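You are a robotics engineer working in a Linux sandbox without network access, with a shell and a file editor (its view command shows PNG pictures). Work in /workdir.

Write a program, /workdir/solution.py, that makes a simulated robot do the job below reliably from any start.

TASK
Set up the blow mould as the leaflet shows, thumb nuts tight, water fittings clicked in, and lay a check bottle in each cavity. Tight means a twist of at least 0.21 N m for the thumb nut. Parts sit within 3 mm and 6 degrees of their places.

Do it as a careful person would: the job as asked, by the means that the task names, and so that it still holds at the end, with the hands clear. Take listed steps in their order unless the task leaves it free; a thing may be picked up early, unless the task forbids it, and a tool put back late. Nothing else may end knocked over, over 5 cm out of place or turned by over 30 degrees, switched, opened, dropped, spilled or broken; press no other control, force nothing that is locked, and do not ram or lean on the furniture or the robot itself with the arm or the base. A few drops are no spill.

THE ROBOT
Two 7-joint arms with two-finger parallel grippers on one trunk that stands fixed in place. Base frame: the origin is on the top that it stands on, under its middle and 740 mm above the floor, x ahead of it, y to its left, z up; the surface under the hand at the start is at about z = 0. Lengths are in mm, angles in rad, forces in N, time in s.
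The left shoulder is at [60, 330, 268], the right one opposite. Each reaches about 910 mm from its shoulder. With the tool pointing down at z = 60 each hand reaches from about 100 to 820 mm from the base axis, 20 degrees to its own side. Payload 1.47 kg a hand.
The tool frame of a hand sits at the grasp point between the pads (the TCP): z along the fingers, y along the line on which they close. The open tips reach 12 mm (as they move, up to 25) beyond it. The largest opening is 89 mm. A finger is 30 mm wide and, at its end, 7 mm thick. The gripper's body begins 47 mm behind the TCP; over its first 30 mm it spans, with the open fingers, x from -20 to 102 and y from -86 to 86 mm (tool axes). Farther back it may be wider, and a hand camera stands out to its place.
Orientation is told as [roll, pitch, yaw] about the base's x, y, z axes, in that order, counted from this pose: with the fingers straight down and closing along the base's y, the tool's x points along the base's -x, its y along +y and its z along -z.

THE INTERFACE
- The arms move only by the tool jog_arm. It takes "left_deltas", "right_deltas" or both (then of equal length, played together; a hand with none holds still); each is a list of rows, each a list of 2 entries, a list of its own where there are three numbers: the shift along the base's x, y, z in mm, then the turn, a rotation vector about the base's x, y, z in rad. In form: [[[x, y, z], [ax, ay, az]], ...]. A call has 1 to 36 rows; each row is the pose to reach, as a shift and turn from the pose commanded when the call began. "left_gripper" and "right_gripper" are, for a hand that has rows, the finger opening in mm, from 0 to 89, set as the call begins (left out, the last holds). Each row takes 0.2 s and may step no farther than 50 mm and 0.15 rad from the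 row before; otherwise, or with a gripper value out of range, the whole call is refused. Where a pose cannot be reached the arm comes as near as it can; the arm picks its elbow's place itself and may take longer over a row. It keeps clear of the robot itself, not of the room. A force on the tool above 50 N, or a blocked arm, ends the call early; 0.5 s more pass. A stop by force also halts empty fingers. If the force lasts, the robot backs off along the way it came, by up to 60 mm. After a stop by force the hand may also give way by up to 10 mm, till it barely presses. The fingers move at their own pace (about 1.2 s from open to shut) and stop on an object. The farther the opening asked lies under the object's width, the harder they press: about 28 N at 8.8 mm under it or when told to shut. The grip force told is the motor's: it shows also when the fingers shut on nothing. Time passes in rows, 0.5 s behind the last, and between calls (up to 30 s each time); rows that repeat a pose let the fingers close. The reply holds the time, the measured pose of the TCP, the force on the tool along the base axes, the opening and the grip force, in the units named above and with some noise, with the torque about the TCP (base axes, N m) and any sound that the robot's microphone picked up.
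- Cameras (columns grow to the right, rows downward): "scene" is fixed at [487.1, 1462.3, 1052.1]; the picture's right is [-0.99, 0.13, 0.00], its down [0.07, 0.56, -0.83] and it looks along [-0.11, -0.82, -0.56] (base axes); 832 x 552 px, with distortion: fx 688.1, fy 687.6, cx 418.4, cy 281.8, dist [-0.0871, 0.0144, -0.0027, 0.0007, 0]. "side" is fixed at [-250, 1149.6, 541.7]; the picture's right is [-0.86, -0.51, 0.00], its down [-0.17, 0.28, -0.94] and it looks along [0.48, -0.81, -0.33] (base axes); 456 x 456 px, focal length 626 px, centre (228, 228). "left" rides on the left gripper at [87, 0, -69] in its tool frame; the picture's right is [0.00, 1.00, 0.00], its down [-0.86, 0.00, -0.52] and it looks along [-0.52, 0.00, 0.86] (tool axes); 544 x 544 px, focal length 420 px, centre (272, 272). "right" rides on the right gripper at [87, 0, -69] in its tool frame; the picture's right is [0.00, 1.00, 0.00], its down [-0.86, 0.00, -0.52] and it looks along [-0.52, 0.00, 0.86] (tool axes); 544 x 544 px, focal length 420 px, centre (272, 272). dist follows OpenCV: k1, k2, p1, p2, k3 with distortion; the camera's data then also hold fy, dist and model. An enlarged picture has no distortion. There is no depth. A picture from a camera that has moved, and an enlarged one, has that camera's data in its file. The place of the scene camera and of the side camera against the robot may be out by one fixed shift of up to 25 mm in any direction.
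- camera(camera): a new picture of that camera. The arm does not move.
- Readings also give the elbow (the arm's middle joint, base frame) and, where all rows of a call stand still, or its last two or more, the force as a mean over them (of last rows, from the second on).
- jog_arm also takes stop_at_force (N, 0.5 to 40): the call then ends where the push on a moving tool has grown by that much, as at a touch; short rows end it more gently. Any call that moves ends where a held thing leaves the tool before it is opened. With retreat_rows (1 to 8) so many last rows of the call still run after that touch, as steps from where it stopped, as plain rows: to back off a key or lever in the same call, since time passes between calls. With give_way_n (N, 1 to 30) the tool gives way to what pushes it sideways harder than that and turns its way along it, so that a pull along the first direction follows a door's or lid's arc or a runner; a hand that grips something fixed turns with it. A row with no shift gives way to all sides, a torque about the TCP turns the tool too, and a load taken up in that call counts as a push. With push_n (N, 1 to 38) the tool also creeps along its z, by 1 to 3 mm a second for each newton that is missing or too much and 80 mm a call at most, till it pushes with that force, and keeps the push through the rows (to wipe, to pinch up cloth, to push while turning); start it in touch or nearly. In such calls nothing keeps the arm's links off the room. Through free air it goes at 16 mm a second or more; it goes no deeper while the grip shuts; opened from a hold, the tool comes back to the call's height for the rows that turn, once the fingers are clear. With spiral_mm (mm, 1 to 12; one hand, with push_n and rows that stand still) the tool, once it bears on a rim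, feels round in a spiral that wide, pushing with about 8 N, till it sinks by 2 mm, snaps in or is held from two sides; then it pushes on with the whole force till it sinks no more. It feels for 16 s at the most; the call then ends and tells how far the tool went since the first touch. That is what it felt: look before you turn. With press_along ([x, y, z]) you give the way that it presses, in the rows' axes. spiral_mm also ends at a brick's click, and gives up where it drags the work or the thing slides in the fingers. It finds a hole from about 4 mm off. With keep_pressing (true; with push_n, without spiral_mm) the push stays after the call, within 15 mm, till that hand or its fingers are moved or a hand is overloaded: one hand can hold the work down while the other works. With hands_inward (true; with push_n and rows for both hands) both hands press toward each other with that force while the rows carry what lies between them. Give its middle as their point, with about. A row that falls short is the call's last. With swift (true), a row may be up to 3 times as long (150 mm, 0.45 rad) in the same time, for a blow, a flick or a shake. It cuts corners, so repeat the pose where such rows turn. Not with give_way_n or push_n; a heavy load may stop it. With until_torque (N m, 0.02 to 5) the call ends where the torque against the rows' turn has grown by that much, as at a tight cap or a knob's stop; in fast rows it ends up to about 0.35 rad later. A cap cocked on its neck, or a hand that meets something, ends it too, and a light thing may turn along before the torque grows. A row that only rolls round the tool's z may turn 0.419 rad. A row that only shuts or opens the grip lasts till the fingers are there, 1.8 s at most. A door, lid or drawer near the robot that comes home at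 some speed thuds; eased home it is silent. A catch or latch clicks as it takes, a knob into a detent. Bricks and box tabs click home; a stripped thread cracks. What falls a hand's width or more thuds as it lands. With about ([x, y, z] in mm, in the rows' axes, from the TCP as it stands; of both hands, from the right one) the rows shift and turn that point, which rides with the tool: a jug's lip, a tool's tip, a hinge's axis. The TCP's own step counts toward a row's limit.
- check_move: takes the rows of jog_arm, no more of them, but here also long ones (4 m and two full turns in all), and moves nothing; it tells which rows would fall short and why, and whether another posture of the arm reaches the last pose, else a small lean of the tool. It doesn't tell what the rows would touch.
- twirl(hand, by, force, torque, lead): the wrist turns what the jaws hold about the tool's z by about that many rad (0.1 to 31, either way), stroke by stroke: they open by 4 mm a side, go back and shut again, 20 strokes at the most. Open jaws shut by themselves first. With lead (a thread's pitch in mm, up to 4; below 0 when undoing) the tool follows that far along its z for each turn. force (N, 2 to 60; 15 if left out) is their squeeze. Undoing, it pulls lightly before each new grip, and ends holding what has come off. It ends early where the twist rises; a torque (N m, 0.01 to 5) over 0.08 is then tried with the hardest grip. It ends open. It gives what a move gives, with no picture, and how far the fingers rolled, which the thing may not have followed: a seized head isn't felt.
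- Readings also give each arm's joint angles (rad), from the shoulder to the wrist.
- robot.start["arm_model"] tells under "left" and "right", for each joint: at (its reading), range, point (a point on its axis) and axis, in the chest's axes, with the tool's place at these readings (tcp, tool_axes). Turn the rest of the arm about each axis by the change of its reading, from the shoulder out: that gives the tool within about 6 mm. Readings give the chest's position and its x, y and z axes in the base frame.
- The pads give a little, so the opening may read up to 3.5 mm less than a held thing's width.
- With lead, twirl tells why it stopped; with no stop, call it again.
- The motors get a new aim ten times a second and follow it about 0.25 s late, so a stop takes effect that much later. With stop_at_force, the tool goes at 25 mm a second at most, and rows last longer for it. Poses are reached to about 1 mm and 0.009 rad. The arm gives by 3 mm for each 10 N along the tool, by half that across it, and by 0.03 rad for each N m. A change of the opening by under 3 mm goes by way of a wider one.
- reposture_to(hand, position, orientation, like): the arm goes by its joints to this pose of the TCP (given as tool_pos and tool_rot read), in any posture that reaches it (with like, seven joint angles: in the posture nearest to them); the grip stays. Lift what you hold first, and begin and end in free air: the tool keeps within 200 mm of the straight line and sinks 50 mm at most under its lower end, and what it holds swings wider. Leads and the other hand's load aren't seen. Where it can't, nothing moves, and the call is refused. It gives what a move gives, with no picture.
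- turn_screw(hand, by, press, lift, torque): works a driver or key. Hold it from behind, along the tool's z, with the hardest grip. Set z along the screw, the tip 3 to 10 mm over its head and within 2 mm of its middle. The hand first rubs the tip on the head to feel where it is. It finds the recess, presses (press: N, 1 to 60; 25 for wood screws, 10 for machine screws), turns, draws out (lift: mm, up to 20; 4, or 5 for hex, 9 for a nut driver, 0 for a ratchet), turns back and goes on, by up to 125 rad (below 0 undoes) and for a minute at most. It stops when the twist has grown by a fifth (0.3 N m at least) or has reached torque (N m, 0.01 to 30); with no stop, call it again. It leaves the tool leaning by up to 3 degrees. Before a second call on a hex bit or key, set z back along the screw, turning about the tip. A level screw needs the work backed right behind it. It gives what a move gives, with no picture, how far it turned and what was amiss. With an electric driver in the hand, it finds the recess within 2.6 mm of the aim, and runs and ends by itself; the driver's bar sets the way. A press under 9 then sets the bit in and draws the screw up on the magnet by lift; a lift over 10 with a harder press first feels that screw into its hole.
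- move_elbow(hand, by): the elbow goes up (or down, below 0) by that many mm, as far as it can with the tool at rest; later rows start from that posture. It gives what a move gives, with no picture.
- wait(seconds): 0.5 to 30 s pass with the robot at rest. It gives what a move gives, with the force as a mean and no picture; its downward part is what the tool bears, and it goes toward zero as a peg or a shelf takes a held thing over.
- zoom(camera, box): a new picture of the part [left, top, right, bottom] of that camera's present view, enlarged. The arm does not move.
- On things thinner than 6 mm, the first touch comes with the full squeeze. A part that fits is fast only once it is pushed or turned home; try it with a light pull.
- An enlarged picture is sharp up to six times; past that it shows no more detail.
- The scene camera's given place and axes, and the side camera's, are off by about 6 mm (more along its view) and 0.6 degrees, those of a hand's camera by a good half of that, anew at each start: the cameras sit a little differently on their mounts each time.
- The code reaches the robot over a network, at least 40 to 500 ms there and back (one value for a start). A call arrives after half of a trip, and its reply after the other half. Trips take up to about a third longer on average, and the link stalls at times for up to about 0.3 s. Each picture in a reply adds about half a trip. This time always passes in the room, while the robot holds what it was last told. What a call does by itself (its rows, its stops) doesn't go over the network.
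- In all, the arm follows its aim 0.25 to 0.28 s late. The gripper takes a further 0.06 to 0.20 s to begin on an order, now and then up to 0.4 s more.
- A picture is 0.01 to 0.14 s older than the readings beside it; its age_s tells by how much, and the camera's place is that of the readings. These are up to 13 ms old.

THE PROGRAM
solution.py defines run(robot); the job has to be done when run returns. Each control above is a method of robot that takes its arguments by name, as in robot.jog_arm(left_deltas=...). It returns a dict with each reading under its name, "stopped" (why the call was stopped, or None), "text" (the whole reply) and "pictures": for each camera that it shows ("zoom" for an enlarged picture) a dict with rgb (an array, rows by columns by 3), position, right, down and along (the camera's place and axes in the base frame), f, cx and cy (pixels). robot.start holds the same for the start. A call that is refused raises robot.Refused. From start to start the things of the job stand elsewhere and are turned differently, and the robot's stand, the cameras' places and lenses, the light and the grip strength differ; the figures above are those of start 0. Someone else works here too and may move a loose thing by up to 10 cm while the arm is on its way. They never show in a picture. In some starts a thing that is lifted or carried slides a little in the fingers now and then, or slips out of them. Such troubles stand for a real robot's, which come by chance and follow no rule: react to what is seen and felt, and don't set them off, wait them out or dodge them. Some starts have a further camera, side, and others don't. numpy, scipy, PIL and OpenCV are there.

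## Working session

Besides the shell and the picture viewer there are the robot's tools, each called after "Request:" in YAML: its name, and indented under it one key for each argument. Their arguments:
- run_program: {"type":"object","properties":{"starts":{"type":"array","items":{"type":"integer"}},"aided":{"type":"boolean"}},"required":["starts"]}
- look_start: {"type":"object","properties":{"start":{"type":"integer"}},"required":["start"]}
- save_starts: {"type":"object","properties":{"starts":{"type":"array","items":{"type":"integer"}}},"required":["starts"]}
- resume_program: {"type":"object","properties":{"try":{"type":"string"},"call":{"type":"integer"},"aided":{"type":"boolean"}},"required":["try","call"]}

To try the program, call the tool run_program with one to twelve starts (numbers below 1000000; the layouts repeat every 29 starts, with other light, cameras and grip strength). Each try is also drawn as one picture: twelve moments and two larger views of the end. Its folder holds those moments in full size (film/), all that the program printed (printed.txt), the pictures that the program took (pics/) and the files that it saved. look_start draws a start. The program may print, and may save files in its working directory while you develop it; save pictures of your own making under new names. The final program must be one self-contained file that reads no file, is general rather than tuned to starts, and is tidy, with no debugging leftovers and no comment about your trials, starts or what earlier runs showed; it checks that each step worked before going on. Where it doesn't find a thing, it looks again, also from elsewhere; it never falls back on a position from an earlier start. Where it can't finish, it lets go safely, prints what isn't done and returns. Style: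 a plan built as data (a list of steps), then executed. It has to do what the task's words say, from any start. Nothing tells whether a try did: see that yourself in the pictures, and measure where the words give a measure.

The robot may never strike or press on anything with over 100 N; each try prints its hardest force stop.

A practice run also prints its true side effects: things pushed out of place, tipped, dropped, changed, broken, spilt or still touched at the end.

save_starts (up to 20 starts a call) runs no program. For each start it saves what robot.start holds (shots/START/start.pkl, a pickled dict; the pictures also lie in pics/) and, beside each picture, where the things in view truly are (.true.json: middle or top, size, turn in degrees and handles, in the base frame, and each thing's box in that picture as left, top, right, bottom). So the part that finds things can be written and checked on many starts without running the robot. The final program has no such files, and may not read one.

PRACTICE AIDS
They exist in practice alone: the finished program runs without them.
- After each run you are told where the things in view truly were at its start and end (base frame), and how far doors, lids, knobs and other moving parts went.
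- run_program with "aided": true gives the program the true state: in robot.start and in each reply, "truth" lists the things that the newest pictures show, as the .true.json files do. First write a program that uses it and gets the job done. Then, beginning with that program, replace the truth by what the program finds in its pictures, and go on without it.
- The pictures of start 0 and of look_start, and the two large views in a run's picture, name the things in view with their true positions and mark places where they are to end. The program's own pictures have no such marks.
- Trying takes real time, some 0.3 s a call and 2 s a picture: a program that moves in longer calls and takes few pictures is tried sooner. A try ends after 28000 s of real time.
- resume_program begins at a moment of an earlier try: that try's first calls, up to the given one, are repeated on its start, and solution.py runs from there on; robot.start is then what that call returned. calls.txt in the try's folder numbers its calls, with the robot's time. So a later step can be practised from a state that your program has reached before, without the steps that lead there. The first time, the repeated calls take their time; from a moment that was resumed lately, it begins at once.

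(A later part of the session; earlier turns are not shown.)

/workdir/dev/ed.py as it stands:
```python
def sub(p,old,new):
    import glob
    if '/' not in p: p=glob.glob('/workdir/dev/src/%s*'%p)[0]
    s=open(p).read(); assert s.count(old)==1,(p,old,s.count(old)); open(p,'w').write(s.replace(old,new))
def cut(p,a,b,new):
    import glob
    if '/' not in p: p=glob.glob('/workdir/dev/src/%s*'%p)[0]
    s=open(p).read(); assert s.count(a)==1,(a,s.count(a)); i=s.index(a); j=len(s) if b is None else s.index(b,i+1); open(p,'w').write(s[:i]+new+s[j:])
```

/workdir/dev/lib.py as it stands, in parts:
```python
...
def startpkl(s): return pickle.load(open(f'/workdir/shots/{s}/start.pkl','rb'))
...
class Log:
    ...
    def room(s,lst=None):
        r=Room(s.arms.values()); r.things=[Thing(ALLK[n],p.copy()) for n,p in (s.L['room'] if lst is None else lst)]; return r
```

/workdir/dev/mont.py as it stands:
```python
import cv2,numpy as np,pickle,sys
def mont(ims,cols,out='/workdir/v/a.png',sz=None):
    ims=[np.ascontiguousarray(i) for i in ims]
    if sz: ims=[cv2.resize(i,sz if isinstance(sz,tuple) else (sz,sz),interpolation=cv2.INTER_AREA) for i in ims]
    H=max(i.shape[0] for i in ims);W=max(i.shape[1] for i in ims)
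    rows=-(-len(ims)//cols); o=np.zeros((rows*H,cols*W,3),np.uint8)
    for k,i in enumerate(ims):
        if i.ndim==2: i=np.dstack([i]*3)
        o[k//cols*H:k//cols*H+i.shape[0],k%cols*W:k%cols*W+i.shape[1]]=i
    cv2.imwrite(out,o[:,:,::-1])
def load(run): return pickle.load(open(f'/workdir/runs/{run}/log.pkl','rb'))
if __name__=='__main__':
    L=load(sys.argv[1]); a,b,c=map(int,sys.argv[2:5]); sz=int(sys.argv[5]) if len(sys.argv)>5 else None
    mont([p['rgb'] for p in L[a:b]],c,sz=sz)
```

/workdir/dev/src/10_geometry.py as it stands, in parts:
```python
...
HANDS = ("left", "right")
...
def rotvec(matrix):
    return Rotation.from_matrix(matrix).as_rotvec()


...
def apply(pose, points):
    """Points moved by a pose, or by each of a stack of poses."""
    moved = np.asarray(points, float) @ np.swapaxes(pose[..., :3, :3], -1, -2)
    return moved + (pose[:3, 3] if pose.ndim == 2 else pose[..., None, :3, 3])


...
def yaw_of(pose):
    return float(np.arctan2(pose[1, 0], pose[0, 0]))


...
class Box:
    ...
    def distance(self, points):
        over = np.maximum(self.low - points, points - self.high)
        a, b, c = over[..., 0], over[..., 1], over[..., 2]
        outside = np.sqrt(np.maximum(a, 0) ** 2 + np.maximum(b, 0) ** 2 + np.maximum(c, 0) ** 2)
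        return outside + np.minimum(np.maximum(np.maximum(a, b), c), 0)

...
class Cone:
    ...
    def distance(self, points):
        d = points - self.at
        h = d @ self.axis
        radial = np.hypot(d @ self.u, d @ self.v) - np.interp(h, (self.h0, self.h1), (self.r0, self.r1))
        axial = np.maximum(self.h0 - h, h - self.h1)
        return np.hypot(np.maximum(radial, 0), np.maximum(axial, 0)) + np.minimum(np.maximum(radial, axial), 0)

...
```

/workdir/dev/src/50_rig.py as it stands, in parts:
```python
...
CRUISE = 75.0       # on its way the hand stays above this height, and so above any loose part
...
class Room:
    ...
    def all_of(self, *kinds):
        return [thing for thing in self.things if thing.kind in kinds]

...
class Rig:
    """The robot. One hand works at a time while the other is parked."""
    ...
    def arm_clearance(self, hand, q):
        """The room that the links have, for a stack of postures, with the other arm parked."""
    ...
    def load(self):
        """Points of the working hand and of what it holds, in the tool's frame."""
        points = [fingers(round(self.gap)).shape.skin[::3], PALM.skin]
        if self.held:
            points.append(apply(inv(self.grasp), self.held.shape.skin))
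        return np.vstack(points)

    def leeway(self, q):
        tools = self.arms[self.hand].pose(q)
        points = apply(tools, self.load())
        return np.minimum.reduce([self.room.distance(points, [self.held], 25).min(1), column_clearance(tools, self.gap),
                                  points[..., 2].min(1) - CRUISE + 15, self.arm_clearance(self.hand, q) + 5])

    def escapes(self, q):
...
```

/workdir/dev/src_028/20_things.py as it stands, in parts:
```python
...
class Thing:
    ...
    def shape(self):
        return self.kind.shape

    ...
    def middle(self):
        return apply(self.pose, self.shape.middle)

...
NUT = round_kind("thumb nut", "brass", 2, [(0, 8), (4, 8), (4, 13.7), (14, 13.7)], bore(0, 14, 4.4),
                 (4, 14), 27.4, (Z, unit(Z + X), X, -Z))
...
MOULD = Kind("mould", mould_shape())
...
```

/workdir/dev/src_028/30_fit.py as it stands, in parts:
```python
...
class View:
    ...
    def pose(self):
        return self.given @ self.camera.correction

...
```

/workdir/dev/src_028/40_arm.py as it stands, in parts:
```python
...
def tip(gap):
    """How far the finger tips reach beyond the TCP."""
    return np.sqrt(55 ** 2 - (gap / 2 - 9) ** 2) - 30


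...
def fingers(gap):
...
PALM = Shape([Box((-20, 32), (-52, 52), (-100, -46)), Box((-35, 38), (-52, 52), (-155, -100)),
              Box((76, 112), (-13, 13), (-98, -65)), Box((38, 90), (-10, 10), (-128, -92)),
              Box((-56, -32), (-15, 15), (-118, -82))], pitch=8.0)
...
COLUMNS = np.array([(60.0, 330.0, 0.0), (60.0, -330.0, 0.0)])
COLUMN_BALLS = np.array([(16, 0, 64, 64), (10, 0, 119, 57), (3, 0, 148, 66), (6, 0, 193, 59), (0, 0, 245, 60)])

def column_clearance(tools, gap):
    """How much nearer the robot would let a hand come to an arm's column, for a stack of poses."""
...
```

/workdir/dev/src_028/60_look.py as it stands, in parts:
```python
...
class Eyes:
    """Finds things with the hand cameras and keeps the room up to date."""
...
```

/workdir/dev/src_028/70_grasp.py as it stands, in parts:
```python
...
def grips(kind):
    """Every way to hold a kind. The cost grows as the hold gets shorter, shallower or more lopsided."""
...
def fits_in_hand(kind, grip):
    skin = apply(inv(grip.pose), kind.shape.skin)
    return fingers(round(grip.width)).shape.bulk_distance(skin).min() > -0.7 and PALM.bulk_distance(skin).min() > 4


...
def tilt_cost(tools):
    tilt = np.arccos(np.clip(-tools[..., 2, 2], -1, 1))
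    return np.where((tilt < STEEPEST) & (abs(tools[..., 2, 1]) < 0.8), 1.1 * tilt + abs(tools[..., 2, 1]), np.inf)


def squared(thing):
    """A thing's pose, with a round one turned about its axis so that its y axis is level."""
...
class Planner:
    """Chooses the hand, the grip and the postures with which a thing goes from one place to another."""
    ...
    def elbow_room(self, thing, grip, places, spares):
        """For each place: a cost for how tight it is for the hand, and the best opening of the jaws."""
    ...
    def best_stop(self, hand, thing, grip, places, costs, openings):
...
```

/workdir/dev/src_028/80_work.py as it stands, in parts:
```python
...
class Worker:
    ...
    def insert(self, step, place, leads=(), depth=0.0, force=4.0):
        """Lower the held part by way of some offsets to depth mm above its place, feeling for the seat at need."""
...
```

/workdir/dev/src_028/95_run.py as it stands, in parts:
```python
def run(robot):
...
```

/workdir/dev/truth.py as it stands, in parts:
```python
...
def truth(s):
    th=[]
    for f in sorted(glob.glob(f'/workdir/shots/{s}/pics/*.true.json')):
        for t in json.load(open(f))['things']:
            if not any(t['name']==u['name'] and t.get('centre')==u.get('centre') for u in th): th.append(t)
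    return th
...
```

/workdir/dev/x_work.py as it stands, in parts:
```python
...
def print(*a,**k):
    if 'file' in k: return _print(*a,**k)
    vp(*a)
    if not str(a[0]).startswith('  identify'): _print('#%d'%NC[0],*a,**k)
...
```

```bash
cd /workdir; grep -E "^ move|sight|grasp v|mould v|measure" runs/028_start4/verbose.txt | sed -E 's/ +/ /g; s/c[0-9.]+\([^)]*\)//; s/open.*//' | cut -c1-150 | head -90; python3 - <<'EOF'
exec(open('/workdir/dev/lib.py').read())
for r in ('028_start4','028_start3','028_start5','028_start14'):
    g=Log(r)
    for h,c in g.cams.items(): print(r,h,c.correction[:3,3],rotvec(c.correction[:3,:3])*1000,c.aside)
    f=sorted(glob.glob('/workdir/runs/%s/snap*'%r))[0]; d=pickle.load(open(f,'rb')); print({h:(m[:3,3],yaw_of(m)) for h,m in d['mf'].items()})
EOF
```

```text
 move base insert [136. 56. 19.] left  tilt 0->0 
 sight v54 base insert shift [ 0.34 -1.06 0. ] turn 0.003 merit 0.86
 grasp v55 base insert slide [-2.82 0.19 0.02] turn [-0. 6. 0.] agree 0.63 true slide [-1.3 0.96 -0.3 ] tilt 0
 mould v56 vs own [0.11 0.36 0. ] vs mean [ 0.1 -0.2 0. ] yaw -1.8 agree 0.87
 measure v58 base insert off [-0.07 -0.02 -0.85] turn 0.014 merit 0.79 true off [-0.76 0.91 -0.6 ] tilt 0
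 move base insert [469. 236. 19.] left  tilt 0->0 
 sight v59 base insert shift [ 0.31 -1.24 0. ] turn 0.004 merit 0.80
 grasp v60 base insert slide [-1.75 0.14 1.07] turn [-1. 17. 0.] agree 0.65 true slide [-2.67 0.3 -0.12] tilt 1
 mould v61 vs own [0.72 0.28 0. ] vs mean [ 0.57 -0.28 0. ] yaw -1.9 agree 0.84
 #172 jog_a l [0. 0. 0.] 2 {'push_n': 9, 'spiral_mm': 3.5, 'press_along': [0, 0, -1]} -> [271.4 -68. 66.5] F [-0.1 0.5 -2.5] gap 55.9 left_mean force:
 measure v63 base insert off [ 1.76 -0.07 -1.08] turn 0.006 merit 0.80 true off [ 0.37 0.71 -0.6 ] tilt 0
 move neck insert [388. 254. 19.] left  tilt 0->0 
 sight v64 neck insert shift [ 0.11 -1.35 0. ] turn 0.000 merit 0.85
 grasp v65 neck insert slide [-1.98 0.07 0.84] turn [ 0. 19. 0.] agree 0.57 true slide [ 0.06 1.14 -0.19] tilt 0
 mould v66 vs own [-0.04 0.22 0. ] vs mean [-0.05 -0.43 0. ] yaw -1.2 agree 0.84
 measure v68 neck insert off [ 0.49 -0.11 -0.95] turn 0.008 merit 0.82 true off [-0.76 1. -0.6 ] tilt 0
 move neck insert [341. 363. 19.] left  tilt 0->0 
 sight v69 neck insert shift [-0.02 -0.85 0. ] turn 0.004 merit 0.86
 grasp v70 neck insert slide [-2.35 0.1 0.61] turn [-1. 4. 0.] agree 0.61 true slide [-3.82 0. -0.11] tilt 0
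 mould v71 vs own [0.69 0.17 0. ] vs mean [ 0.54 -0.48 0. ] yaw -1.2 agree 0.87
 #222 jog_a l [0. 0. 0.] 2 {'push_n': 9, 'spiral_mm': 3.5, 'press_along': [0, 0, -1]} -> [341.6 -67.8 67.3] F [-1.5 -0.5 -3.7] gap 55.8 left_mean forc
 measure v73 neck insert off [ 0.26 -0.35 -1.08] turn 0.009 merit 0.83 true off [-0.63 0.8 -0.6 ] tilt 0
 move body insert [248. 245. 19.] right  tilt 0->0 
 sight v74 body insert shift [0.16 0.09 0. ] turn 0.001 merit 0.91
 #245 repos r -> [301.8 66.8 117.4] F [-0.9 -0.2 -1.4] gap 0.0 stopped (right hand): the held thing left the tool; the commanded pose is now the measu
 move body insert [256. 202. 29.] right  tilt 30->60 
 sight v83 body insert shift [0.56 0.37 0. ] turn 0.001 merit 0.91
 grasp v84 body insert slide [-2.86 -0.1 2.84] turn [ 1. -76. -1.] agree 0.72 true slide [-3.53 -2.5 2.45] tilt 4
 move body insert [359. 308. 19.] right  tilt 0->0 
 sight v87 body insert shift [ 0.53 -0.39 0. ] turn 0.000 merit 0.91
 grasp v88 body insert slide [-2.87 -0.05 0.07] turn [ 0. -5. -0.] agree 0.57 true slide [-3.89 0.06 -0.12] tilt 0
 mould v89 vs own [ 0.26 -0.04 0. ] vs mean [0.27 0.57 0. ] yaw 0.7 agree 0.82
 #303 jog_a r [0. 0. 0.] 2 {'push_n': 9, 'spiral_mm': 3.5, 'press_along': [0, 0, -1]} -> [301.4 68.1 67.3] F [-0.1 -1.2 0.5] gap 55.9 right_mean force
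 measure v91 body insert off [-0.62 0.44 -0.86] turn 0.007 merit 0.89 true off [-1.53 -0.25 -0.6 ] tilt 0
 move body insert [511. 395. 19.] left  tilt 0->0 
 sight v92 body insert shift [-0.09 -1.65 0. ] turn 0.004 merit 0.92
 grasp v93 body insert slide [-0.22 0.12 -0.2 ] turn [-1. -0. 1.] agree 0.48 true slide [-2.08 0.53 0.62] tilt 0
 mould v94 vs own [0.38 0.06 0. ] vs mean [ 0.23 -0.54 0. ] yaw -1.7 agree 0.83
 #332 jog_a l [0. 0. 0.] 2 {'push_n': 9, 'spiral_mm': 3.5, 'press_along': [0, 0, -1]} -> [299.9 -67.8 67.2] F [-1.3 -0.6 0.9] gap 56.2 left_mean force
 measure v96 body insert off [ 0.76 -0.09 -0.62] turn 0.005 merit 0.91 true off [-0.38 0.75 -0.6 ] tilt 0
 move clamp bar [454. 59. 16.] left  tilt 0->0 
 sight v97 clamp bar shift [ 0.44 -0.55 0. ] turn 0.001 merit 0.91
 grasp v98 clamp bar slide [-0.07 0.14 -0.07] turn [ 0. -1. 1.] agree 0.38 true slide [-3.05 1.87 -0. ] tilt 0
 mould v99 vs own [0.27 0.5 0. ] vs mean [ 0.19 -0.17 0. ] yaw -0.9 agree 0.86
 measure v101 clamp bar off [ 0.43 1.38 -0.5 ] turn 0.006 merit 0.93 true off [-1.04 1.92 -0.1 ] tilt 0
 move clamp bar [518. 59. 16.] left  tilt 0->0 
 sight v102 clamp bar shift [0.38 0.14 0. ] turn 0.000 merit 0.93
 grasp v103 clamp bar slide [-0.12 0.13 -0.11] turn [ 0. -5. 1.] agree 0.41 true slide [ 0.35 -0.34 -0.35] tilt 0
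 mould v104 vs own [0.57 0.42 0. ] vs mean [ 0.49 -0.12 0. ] yaw -1.9 agree 0.87
 #381 jog_a l [0. 0. 0.] 2 {'push_n': 9, 'spiral_mm': 3.5, 'press_along': [0, 0, -1]} -> [237.4 -1. 67.1] F [0.2 1.9 3.3] gap 30.1 left_mean force: [-
 measure v106 clamp bar off [ 0.46 -0.58 -0.84] turn 0.004 merit 0.95 true off [-0.84 0.79 -0.1 ] tilt 0
 move thumb nut [ 479. -240. 7.] left  tilt 0->0 
 sight v107 thumb nut shift [-0.02 -1.24 0. ] turn 0.000 merit 0.88
 grasp v108 thumb nut slide [-0.44 0.11 -0.42] turn [ 0. 5. -0.] agree 0.64 true slide [ 66.66 344.43 70.33] tilt 32
 mould v109 vs own [ 0.3 0.13 -0. ] vs mean [ 0.23 -0.55 0. ] yaw -0.9 agree 0.83
 #408 jog_a l [0. 0. 0.] 2 {'push_n': 9, 'spiral_mm': 3.5, 'press_along': [0, 0, -1]} -> [372.9 -0.2 85.3] F [ 0.6 -0.7 -0.2] gap 26.1 left_mean force
 measure v111 thumb nut off [ 0.36 0.19 -0.55] turn 0.021 merit 0.84 true off [-194.04 -290.08 -45.1 ] tilt 32
 move thumb nut [ 181. -290. 10.] left  tilt 12->0 
 sight v112 thumb nut shift [ 1.08 -0.82 0. ] turn 0.008 merit 0.87
 grasp v113 thumb nut slide [-3.77 0. 2.08] turn [ 0. 24. -0.] agree 0.78 true slide [-2.49 1.38 0.41] tilt 45
 move thumb nut [432. 263. 7.] left  tilt 0->0 
 sight v116 thumb nut shift [-0.03 -0.34 0. ] turn 0.000 merit 0.84
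 grasp v117 thumb nut slide [-0.76 0.14 -0.71] turn [-0. 24. 0.] agree 0.65 true slide [-2.68 2.07 -0.45] tilt 0
 mould v118 vs own [ 0.3 0.19 -0. ] vs mean [ 0.22 -0.35 0. ] yaw 0.0 agree 0.84
 measure v120 thumb nut off [ 0.3 0.23 -0.31] turn 0.007 merit 0.85 true off [-0.84 0.79 -0.1 ] tilt 0
 move blue water fitting [ 212. -488. 18.] right  tilt 15->15 
 sight v121 blue water fitting shift [-0.26 -0.23 0. ] turn 0.000 merit 0.90
 grasp v122 blue water fitting slide [ 0.64 -0.06 0.58] turn [ 0. -14. -0.] agree 0.78 true slide [-0.29 -2.28 1.99] tilt 0
 mould v123 vs own [0.52 0.2 0. ] vs mean [0.47 0.72 0. ] yaw -0.3 agree 0.83
 #503 jog_a r [0. 0. 0.] 2 {'push_n': 9, 'spiral_mm': 3.5, 'press_along': [0, 0, -1]} -> [223.1 133.4 74.8] F [-0.2 1. 0.6] gap 16.9 right_mean force:
 move blue water fitting [ 212. -487. 18.] right  tilt 0->0 
 sight v126 blue water fitting shift [0.08 0.31 0. ] turn 0.000 merit 0.91
 grasp v127 blue water fitting slide [-0.35 -0.11 -0.29] turn [ 0. 0. -0.] agree 0.77 true slide [ 0.13 0.4 -0.77] tilt 0
 mould v128 vs own [-0.07 0.15 0. ] vs mean [-0.12 0.68 0. ] yaw -0.2 agree 0.89
 #552 jog_a r [0. 0. 0.] 2 {'push_n': 9, 'spiral_mm': 3.5, 'press_along': [0, 0, -1]} -> [222.2 136.4 76.5] F [ 0.4 0.7 -0.2] gap 16.8 right_mean forc
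 measure v130 blue water fitting off [-0.05 -0.42 0.28] turn 0.041 merit 0.91 true off [-0.96 -0.27 0.05] tilt 2
 move red water fitting [448. -93. 18.] right  tilt 0->0 
 sight v131 red water fitting shift [0.07 0.04 0. ] turn 0.000 merit 0.90
 grasp v132 red water fitting slide [-2.6 0.09 0.33] turn [-0. 37. -0.] agree 0.71 
 mould v133 vs own [0.15 0.21 0. ] vs mean [0.36 0.74 0. ] yaw -0.1 agree 0.93
 #590 jog_a r [0. 0. 0.] 2 {'push_n': 9, 'spiral_mm': 3.5, 'press_along': [0, 0, -1]} -> [ 224.6 -124.6 76.7] F [ 0.8 -0.9 0.1] gap 16.6 right_mean fo
 measure v135 red water fitting off [-0.11 0.63 0.56] turn 0.041 merit 0.90 
 move guide bush [142. -93. 17.] right  tilt 0->0 
 sight v136 guide bush shift [-0.07 0.05 0. ] turn 0.000 merit 0.84
 grasp v137 guide bush slide [-3.06 -0.01 -0.1 ] turn [ 0. 2. -0.] agree 0.69 true slide [-3.29 -0.09 -0.57] tilt 0
 mould v138 vs own [ 0.17 -0.05 0. ] vs mean [0.12 0.53 0. ] yaw 1.0 agree 0.77
 #627 jog_a r [0. 0. 0.] 2 {'push_n': 9, 'spiral_mm': 3.5, 'press_along': [0, 0, -1]} -> [277.3 127.3 69.5] F [ 0.9 -0.1 1.1] gap 19.2 right_mean forc
 measure v140 guide bush off [-0.04 0.14 0.06] turn 0.010 merit 0.92 true off [-0.92 -0.33 0.45] tilt 0
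 move guide bush [ 247. -189. 11.] right  tilt 5->75 
 sight v141 guide bush shift [-0.15 0.72 0. ] turn 0.012 merit 0.79
028_start4 left [-0.88 -2.63 -5.86] [-0.35  6.18 -1.48] -0.6380392049240912
028_start4 right [ 1.76 -1.14  2.36] [-1.5  -8.29  2.55] 0.47787533653236897
{'right': (array([306.1 ,   0.36,   0.  ]), 0.001092413944316449), 'left': (array([305.94,  -0.85,   0.  ]), -0.0009357744369725497)}
028_start3 left [-3.74 -2.16  1.22] [-3.72  0.72  5.9 ] -0.4891085626366917
028_start3 right [ 0.94 -0.57  6.57] [ 3.87 -0.72  0.41] -0.18576863660727996
{'right': (array([ 305.45, -250.3 ,    0.  ]), -0.0007372334768414836), 'left': (array([ 305.77, -250.76,    0.  ]), 0.0005605173254067237)}
028_start5 left [-1.    0.62  3.28] [1.03 2.66 0.06] 0.5356259740240973
028_start5 right [-0.81 -0.89 -1.99] [ 7.65  7.27 -2.67] -0.021421774733888094
{'right': (array([303.98, -50.5 ,   0.  ]), -0.0019507832886639536), 'left': (array([304.14, -49.56,   0.  ]), 0.00011481286343070675)}
028_start14 left [-0.53 -1.16 -6.56] [-5.7  -5.39  3.04] -0.8290171590154511
028_start14 right [-0.98 -1.46 -1.47] [ 8.28 -0.1  -6.02] 0.04336420280369717
{'right': (array([306.32, -49.88,   0.  ]), 0.0002051898893692075), 'left': (array([305.91, -50.89,   0.  ]), 0.0005086328566075242)}
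```

```bash
cd /workdir; cat > dev/t_tmp.py <<'EOF'
exec(open('/workdir/dev/lib.py').read())
class Rob:
    def __init__(s,l): s.start=startpkl(l)
def show(m,th):
    a,b=m.start.place@m.grip.pose,m.end.place@m.grip.pose
    return '%s c%.1f(%.1f %.1f %.1f) tilt %.0f->%.0f open %.0f tcp %s end %s'%(m.hand[0],m.cost,m.grip.cost,m.start.cost,m.end.cost,np.degrees(np.arccos(-a[2,2]*.99999)),np.degrees(np.arccos(-b[2,2]*.99999)),m.start.opening-m.grip.width,(m.grip.pose[:3,3]+tip(m.grip.width)*m.grip.pose[:3,2]).round(0),m.end.place[:3,3].round(0))
def setup(run,snap):
    g=Log(run); l=int(run.split('start')[1])%29; d=pickle.load(open('/workdir/runs/%s/snap%d.pkl'%(run,snap),'rb'))
    rig=Rig(Rob(l)); rig.arms=g.arms; rig.room=g.room([(n,p) for n,p,_,_ in d['room']]); eyes=Eyes(rig); eyes.bench=d['bench']; eyes.mould=rig.room.all_of(MOULD)[0]
    return rig,eyes,Planner(rig,eyes)
if __name__=='__main__':
    rig,eyes,P=setup('028_start14',401)
    for t in rig.room.things: print(t.kind.name,t.middle.round(0),round(np.degrees(yaw_of(t.pose))))
    th=min(rig.room.all_of(NUT),key=lambda t:norm(t.middle-(152,-301,7)))
    starts=squared(th)@np.array(NUT.likes); print(th.pose)
    import collections; st=collections.Counter(); t=time.time()
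    for grip in grips(NUT):
        c,o=P.elbow_room(th,grip,starts,(7,4.5,3))
        if not np.isfinite(c.min()): st['room']+=1; continue
        if not fits_in_hand(NUT,grip): st['fit']+=1; continue
        r=[P.best_stop(h,th,grip,starts,c,o).cost for h in HANDS]
        tl=starts[c.argmin()]@grip.pose
        print('grip %.1f'%grip.cost,'tip',(grip.pose[:3,3]+tip(grip.width)*grip.pose[:3,2]).round(0),'tilt %.0f'%np.degrees(np.arccos(-tl[2,2])),'n',np.isfinite(c).sum(),'c %.1f'%c.min(),np.round(r,1),'z',tl[:3,2],'x',tl[:3,0])
    print(st,time.time()-t)
EOF
python3 dev/t_tmp.py | cut -c1-150 | head -120
```

```text
arm column [ 35. 330. 134.] 0
arm column [  35. -330.  134.] 0
camera pole [-52.   0. 450.] 0
mould [306. -50.  29.] 0
leaflet [643. -50. 129.] 0
tray [ 304. -366.   13.] 0
clamp bar [375. -50.  44.] 0
bar rest [486.   9.   6.] 0
check bottle [ 377. -408.   41.] 2
check bottle [ 378. -328.   41.] 70
blue water fitting [ 272. -218.   26.] -173
red water fitting [ 561. -386.   18.] 180
base insert [ 258. -118.   43.] 0
thumb nut [ 152. -301.    7.] 112
thumb nut [ 194. -527.    7.] 179
guide bush [ 272. -556.   17.] -179
guide bush [ 325. -235.   17.] 180
body insert [ 302. -118.   43.] 0
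neck insert [351.  17.  43.] 0
neck insert [ 350. -119.   43.] 0
guide pin [ 437. -183.   28.] -180
guide pin [ 526. -244.   28.] 176
base insert [257.  19.  44.] 0
body insert [301.  17.  43.] 0
clamp bar [239. -51.  44.] 0
[[  -0.38    0.93   -0.    152.37]
 [   0.92    0.38    0.01 -300.78]
 [   0.01    0.     -1.     14.06]
 [   0.      0.      0.      1.  ]]
Counter({'room': 1562}) 2.037703275680542
```

```bash
cd /workdir; cat > /tmp/e2.py <<'EOF'
exec(open('/workdir/dev/ed.py').read())
sub('40','''COLUMN_BALLS = np.array([(16, 0, 64, 64), (10, 0, 119, 57), (3, 0, 148, 66), (6, 0, 193, 59), (0, 0, 245, 60)])''',
'''COLUMN_BALLS = np.array([(16, 0, 64, 60), (10, 0, 119, 53), (3, 0, 148, 62), (6, 0, 193, 55), (0, 0, 245, 56)])''')
sub('50','''        return np.minimum.reduce([self.room.distance(points, [self.held], 25).min(1), column_clearance(tools, self.gap),
                                  points[..., 2].min(1) - CRUISE + 15, self.arm_clearance(self.hand, q) + 5])''',
'''        return np.minimum.reduce([self.room.distance(points, [self.held], 25).min(1),
                                  points[..., 2].min(1) - CRUISE + 15,
                                  column_clearance(tools, self.gap) - 4, self.arm_clearance(self.hand, q) + 5])''')
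EOF
python3 /tmp/e2.py; python3 dev/t_tmp.py | cut -c1-150 | tail -n +30; cat dev/truth.py | head -40; cat dev/gt.py | head -40
```

```text
Counter({'room': 1562}) 1.9578726291656494
import json,glob,pickle,sys
def truth(s):
    th=[]
    for f in sorted(glob.glob(f'/workdir/shots/{s}/pics/*.true.json')):
        for t in json.load(open(f))['things']:
            if not any(t['name']==u['name'] and t.get('centre')==u.get('centre') for u in th): th.append(t)
    return th
if __name__=='__main__':
    for s in sys.argv[1:]:
        d=pickle.load(open(f'/workdir/shots/{s}/start.pkl','rb'))
        print('==',s,list(d['pictures']),d['left_tool_pos'],d['right_tool_pos'],d['chest position'],d['pictures']['scene']['position'])
        for t in sorted(truth(s),key=lambda t:t['name']):
            print('  ',{k:v for k,v in t.items() if k!='box'})
# rough true poses per layout (from saved truth), for offline checks
from truth import truth as _truth
KN={k.name:k for k in (*SMALL_KINDS,BAR)}
def gt(l): return [(KN[t['name']],np.array(t['centre']),t) for t in _truth(l) if t['name'] in KN]
```

```bash
cd /workdir; cat > dev/t_tmp2.py <<'EOF'
exec(open('/workdir/dev/t_tmp.py').read().split("if __name__")[0])
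rig,eyes,P=setup('028_start14',401)
th=min(rig.room.all_of(NUT),key=lambda t:norm(t.middle-(152,-301,7)))
starts=squared(th)@np.array(NUT.likes); R=rig.room; out=[]
for grip in grips(NUT):
    tools=starts@grip.pose; ok=np.isfinite(tilt_cost(tools))&(apply(tools, PALM.corners)[..., 2].min(1) > 4)
    if not ok.any(): continue
    tools=tools[ok]
    for gap in (grip.width+6,):
        f=R.distance(apply(tools,fingers(round(gap)).shape.skin),[th],7).min(1); p=R.distance(apply(tools,PALM.skin),[th],10).min(1)-3; c=column_clearance(tools,gap)
        fb=apply(tools,fingers(round(gap)).shape.skin)[...,2].min(1)
        for i in range(len(tools)): out.append((min(f[i],p[i],c[i]),f[i],fb[i],p[i],c[i],np.degrees(np.arccos(-tools[i,2,2]*.99999)),np.degrees(np.arctan2(-tools[i,1,2],-tools[i,0,2])),tools[i,2,0],grip.cost,*(grip.pose[:3,3]+tip(grip.width)*grip.pose[:3,2]),fits_in_hand(NUT,grip) if min(f[i],p[i],c[i])>-2 else 0))
out=np.array(sorted(out,reverse=True)); print(out[:25].round(1))
from truth import truth
for l in range(29):
    for t in truth(l):
        if 'centre' in t:
            r=min(norm((np.array(t['centre'])-c)[:2]) for c in COLUMNS)
            if r<135: print(l,t['name'],t['centre'],round(r),t.get('tilt'))
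EOF
python3 dev/t_tmp2.py
```

```text
[[  0.9   1.9   1.9   7.    0.9  44.9  14.3   0.7   3.1  10.6   0.    1.2   1. ]
 [  0.3   0.3   0.3   7.    1.   44.9  14.3   0.7   2.6  11.2   0.    2.7   1. ]
 [  0.1   0.4   0.4   7.    0.1  44.7  29.4   0.7   2.6  11.2   0.    2.7   1. ]
 [ -0.    1.9   1.9   7.   -0.   44.7  29.4   0.7   3.1  10.6   0.    1.2   1. ]
 [ -0.2  -0.2  -0.2   7.    2.8  44.7  29.4   0.7   2.7   8.5   0.    3.3   1. ]
 [ -0.2  -0.2  -0.2   7.    3.7  44.9  14.3   0.7   2.7   8.5   0.    3.3   1. ]
 [ -0.2  -0.2  -0.2   7.    0.2  45.   -0.7   0.7   2.7   8.5   0.    3.3   1. ]
 [ -0.5  -0.1  -0.1   7.   -0.5  29.9  13.8  -0.5   2.4  -9.8   0.    6.4   1. ]
 [ -0.6  -0.6  -0.6   7.    3.1  29.9  13.8  -0.5   2.9  -6.    0.    6.9   1. ]
 [ -0.6  -0.6  -0.6   7.    0.2  14.7  27.7  -0.3   2.9   4.    0.   10.8   1. ]
 [ -0.6  -0.6  -0.6   7.   -0.3  30.   -1.2  -0.5   2.9  -6.    0.    6.9   1. ]
 [ -0.7  -0.7  -0.7   7.    2.3  14.9  12.5  -0.3   2.9   4.    0.   10.8   1. ]
 [ -0.7  -0.1  -0.1   7.   -0.7  44.5  44.5   0.7   2.7   8.5   0.    3.3   1. ]
 [ -0.9   1.4   1.4   7.   -0.9  29.9  13.8  -0.5   3.   -9.5   0.    4.9   1. ]
 [ -1.3  -1.3  -1.3   7.   -0.1  44.7  29.4   0.7   2.3  12.3   0.    4.4   1. ]
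 [ -1.3  -1.3  -1.3   7.    0.8  44.9  14.3   0.7   2.3  12.3   0.    4.4   1. ]
 [ -1.4  -0.7  -0.7   7.   -1.4  15.1  -2.6  -0.3   2.9   4.    0.   10.8   1. ]
 [ -1.7   0.6   0.8  -1.7   5.9  59.9  14.6   0.9   2.7   8.8   0.   -0.3   1. ]
 [ -1.7  -1.7  -1.7   7.    6.1  14.9  12.5  -0.3   3.1   7.9   0.   11.8   1. ]
 [ -1.7  -1.7  -1.7   7.   -0.5  44.5  44.5   0.7   2.2   9.1   0.    4.8   1. ]
 [ -1.8  -1.8  -1.8   7.    3.   44.7  29.4   0.7   2.2   9.1   0.    4.8   1. ]
 [ -1.8  -1.8  -1.8   7.    2.3  15.1  -2.6  -0.3   3.1   7.9   0.   11.8   1. ]
 [ -1.8  -1.8  -1.8   7.    3.9  44.9  14.3   0.7   2.2   9.1   0.    4.8   1. ]
 [ -1.8  -1.8  -1.8   7.    0.4  45.   -0.7   0.7   2.2   9.1   0.    4.8   1. ]
 [ -1.8  -1.8  -1.8   7.    0.2  15.2 -17.4  -0.3   3.1   7.9   0.   11.8   1. ]]
1 guide pin [43.0, -203.0, 28.0] 128 0
3 body insert [103.0, -231.0, 19.0] 108 0
4 thumb nut [180.0, -291.0, 10.0] 126 32
5 base insert [142.0, 254.0, 19.0] 112 0
5 thumb nut [153.0, -364.0, 7.0] 99 0
6 neck insert [58.0, 215.0, 19.0] 115 0
7 guide pin [4.0, -411.0, 28.0] 98 0
8 thumb nut [175.0, -295.0, 7.0] 120 0
10 guide bush [151.0, -250.0, 18.0] 121 0
11 body insert [123.0, 213.0, 19.0] 133 0
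11 guide pin [177.0, -326.0, 28.0] 117 0
12 base insert [112.0, 227.0, 19.0] 115 0
13 body insert [177.0, 374.0, 19.0] 125 0
13 guide pin [140.0, -291.0, 28.0] 89 0
16 neck insert [165.0, 352.0, 19.0] 107 0
16 guide pin [150.0, 238.0, 28.0] 129 0
17 thumb nut [164.0, 249.0, 7.0] 132 0
19 guide pin [66.0, -238.0, 28.0] 92 0
19 guide pin [66.0, -455.0, 28.0] 125 0
20 guide pin [153.0, -269.0, 28.0] 111 0
20 blue water fitting [171.0, -319.0, 18.0] 112 0
22 guide pin [118.0, -225.0, 28.0] 120 0
23 guide bush [112.0, -211.0, 18.0] 130 0
23 blue water fitting [154.0, -288.0, 18.0] 103 0
25 base insert [128.0, 229.0, 19.0] 122 0
25 blue water fitting [161.0, -366.0, 9.0] 107 91
26 guide bush [123.0, -233.0, 18.0] 116 0
26 thumb nut [158.0, -409.0, 7.0] 126 0
26 blue water fitting [55.0, -419.0, 18.0] 89 0
27 guide pin [48.0, -213.0, 28.0] 118 0
```

```bash
cd /workdir; python3 dev/truth.py 13 | cut -c1-200 | head -30; ls runs | head -80 | tr '\n' ' '
```

```text
== 13 ['scene', 'right', 'left', 'side'] [228.7, 693.5, 332.2] [665.2, -330.0, 216.2] [0.2, 0.1, 267.9] [413.4 881.5 983.4]
   {'name': 'base insert', 'centre': [268.0, 398.0, 19.0], 'size': [56.0, 38.0, 38.0], 'yaw': 108.0, 'tilt': 0, 'foot_top_z': [0.0, 38.0]}
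   {'name': 'base insert', 'centre': [302.0, 558.0, 19.0], 'size': [56.0, 38.0, 38.0], 'yaw': -140.0, 'tilt': 0, 'foot_top_z': [0.0, 38.0]}
   {'name': 'blue water fitting', 'centre': [564.0, -157.0, 18.0], 'size': [18.0, 18.0, 36.0], 'yaw': -12.0, 'tilt': 0, 'foot_top_z': [0.0, 36.0]}
   {'name': 'body insert', 'centre': [177.0, 374.0, 19.0], 'size': [56.0, 50.0, 38.0], 'yaw': 30.0, 'tilt': 0, 'foot_top_z': [0.0, 38.0]}
   {'name': 'body insert', 'centre': [211.0, 494.0, 19.0], 'size': [56.0, 50.0, 38.0], 'yaw': 131.0, 'tilt': 0, 'foot_top_z': [0.0, 38.0]}
   {'name': 'check bottle', 'centre': [389.0, -125.0, 42.0], 'size': [47.0, 47.0, 85.0], 'yaw': -95.0, 'tilt': 90, 'foot_top_z': [17.0, 66.0]}
   {'name': 'check bottle', 'centre': [382.0, -205.0, 42.0], 'size': [47.0, 47.0, 85.0], 'yaw': -95.0, 'tilt': 90, 'foot_top_z': [17.0, 66.0]}
   {'name': 'clamp bar', 'centre': [445.0, 211.0, 16.0], 'size': [210.0, 30.0, 8.0], 'yaw': -90.0, 'tilt': 0, 'foot_top_z': [12.0, 20.0]}
   {'name': 'clamp bar', 'centre': [509.0, 211.0, 16.0], 'size': [210.0, 30.0, 8.0], 'yaw': -90.0, 'tilt': 0, 'foot_top_z': [12.0, 20.0]}
   {'name': 'guide bush', 'centre': [128.0, -195.0, 18.0], 'size': [20.0, 20.0, 35.0], 'yaw': -100.0, 'tilt': 0, 'foot_top_z': [0.0, 35.0]}
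   {'name': 'guide bush', 'centre': [196.0, -289.0, 10.0], 'size': [20.0, 20.0, 35.0], 'yaw': -5.0, 'tilt': 90, 'foot_top_z': [-4.0, 24.0]}
   {'name': 'guide pin', 'centre': [140.0, -291.0, 28.0], 'size': [20.0, 20.0, 55.0], 'yaw': 179.0, 'tilt': 0, 'foot_top_z': [0.0, 55.0]}
   {'name': 'guide pin', 'centre': [511.0, 14.0, 28.0], 'size': [20.0, 20.0, 55.0], 'yaw': 92.0, 'tilt': 0, 'foot_top_z': [0.0, 55.0]}
   {'name': 'neck insert', 'centre': [462.0, 376.0, 19.0], 'size': [56.0, 47.0, 38.0], 'yaw': -148.0, 'tilt': 0, 'foot_top_z': [0.0, 38.0]}
   {'name': 'neck insert', 'centre': [438.0, 556.0, 19.0], 'size': [56.0, 47.0, 38.0], 'yaw': 155.0, 'tilt': 0, 'foot_top_z': [0.0, 38.0]}
   {'name': 'thumb nut', 'centre': [452.0, 52.0, 7.0], 'size': [28.0, 28.0, 14.0], 'yaw': 165.0, 'tilt': 0, 'foot_top_z': [0.0, 14.0]}
003_start3 004_start0 005_start0 006_start0 007_start3 007_start4 008_start29 008_start30 008_start31 008_start32 008_start33 008_start34 008_start35 008_start36 008_start37 008_start38 008_start39 008_start40 009_start41 009_start42 009_start43 009_start44 009_start45 009_start46 009_start47 009_start48 009_start49 010_start50 010_start51 010_start52 010_start53 010_start54 010_start55 010_start56 010_start57 011_start0 012_start0 013_start0 014_start0 015_start0 016_start0 017_start0 017_start2 018_start0 019_start0 020_start14 020_start19 020_start3 020_start4 020_start5 020_start7 021_start18 021_start4 022_start11 022_start14 022_start18 022_start25 022_start26 022_start27 022_start4 022_start5 023_start17 023_start2 023_start20 023_start6 024_start0 025_start0 025_start2 025_start3 025_start5 026_start2 026_start6 027_start2 027_start6 028_start14 028_start3 028_start4 028_start5 
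```

```bash
cd /workdir; python3 - <<'EOF'
import sys; sys.path.insert(0,'dev')
from truth import truth
import collections
for l in (13,19,26,7,25):
    c=collections.Counter(t['name'] for t in truth(l)); print(l,sum(c.values()),[ (k,v) for k,v in c.items() if v!=2])
    print('   ',[{k:v for k,v in t.items() if k!='box'} for t in truth(l) if t['name'] not in('base insert','neck insert','body insert','guide pin','guide bush','thumb nut','clamp bar','check bottle','blue water fitting','red water fitting')])
EOF
(timeout 550 python3 dev/t_plan.py q 022_start26 022_start25 022_start27 > v/p3.txt 2>&1 &  timeout 550 python3 dev/t_plan.py q 020_start19 020_start7 022_start11 022_start18 > v/p5.txt 2>&1; wait); cat v/p3.txt v/p5.txt
```

```text
13 16 [('thumb nut', 1), ('blue water fitting', 1)]
    []
19 16 [('thumb nut', 1), ('blue water fitting', 1)]
    []
26 16 [('thumb nut', 1), ('blue water fitting', 1)]
    []
7 16 [('thumb nut', 1), ('blue water fitting', 1)]
    []
25 16 [('thumb nut', 1), ('blue water fitting', 1)]
    []
== 022_start26
   0s
== 022_start25
blue water f [ 160. -367.    9.] 91 10.7s r c6.0(2.4 1.9 1.4) tilt 29->30 open 6 tcp [-2.  0. 31.] end [456. 211.   9.] || r c6.3(3.4 1.8 0.8) tilt 60->30 open 14 tcp [-9.  0. 24.] end [224.  78.  29.]
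red water fi [ 106. -442.    8.] 91 3.4s r c7.6(3.4 3.3 0.8) tilt 61->30 open 14 tcp [-9.  0. 24.] end [ 224. -178.   29.]
   42s
== 022_start27
base insert  [165. 417.  19.] 0 20.1s l c3.7(1.1 1.0 1.6) tilt 30->30 open 14 tcp [ 6.  0. 26.] end [255. 218.  25.]
   56s
== 020_start19
   45s
== 020_start7
thumb nut    [ 450. -194.   13.] 52 3.6s l c4.1(2.7 0.4 1.1) tilt 7->45 open 14 tcp [-11.   0.  15.] end [400. 139.   0.] || l c2.1(1.8 0.1 0.1) tilt 0->0 open 14 tcp [0. 0. 5.] end [ 374. -150.   48.]
   35s
== 022_start11
blue water f [ 355. -338.    9.] 89 13.7s r c2.9(2.0 0.7 0.2) tilt 1->0 open 6 tcp [-4.  0. 17.] end [416. 128.   9.] || r c5.2(2.1 0.2 3.0) tilt 0->90 open 14 tcp [-4.  0. 35.] end [225. -21.  29.]
   47s
== 022_start18
guide pin    [385.  74.   9.] 95 12.2s l c5.5(2.7 2.3 0.5) tilt 18->15 open 6 tcp [-0.  0. 34.] end [ 324. -265.   10.] || l c4.8(1.4 0.5 2.9) tilt 0->90 open 14 tcp [-5.  0. 40.] end [333. 378.  27.]
   67s
```

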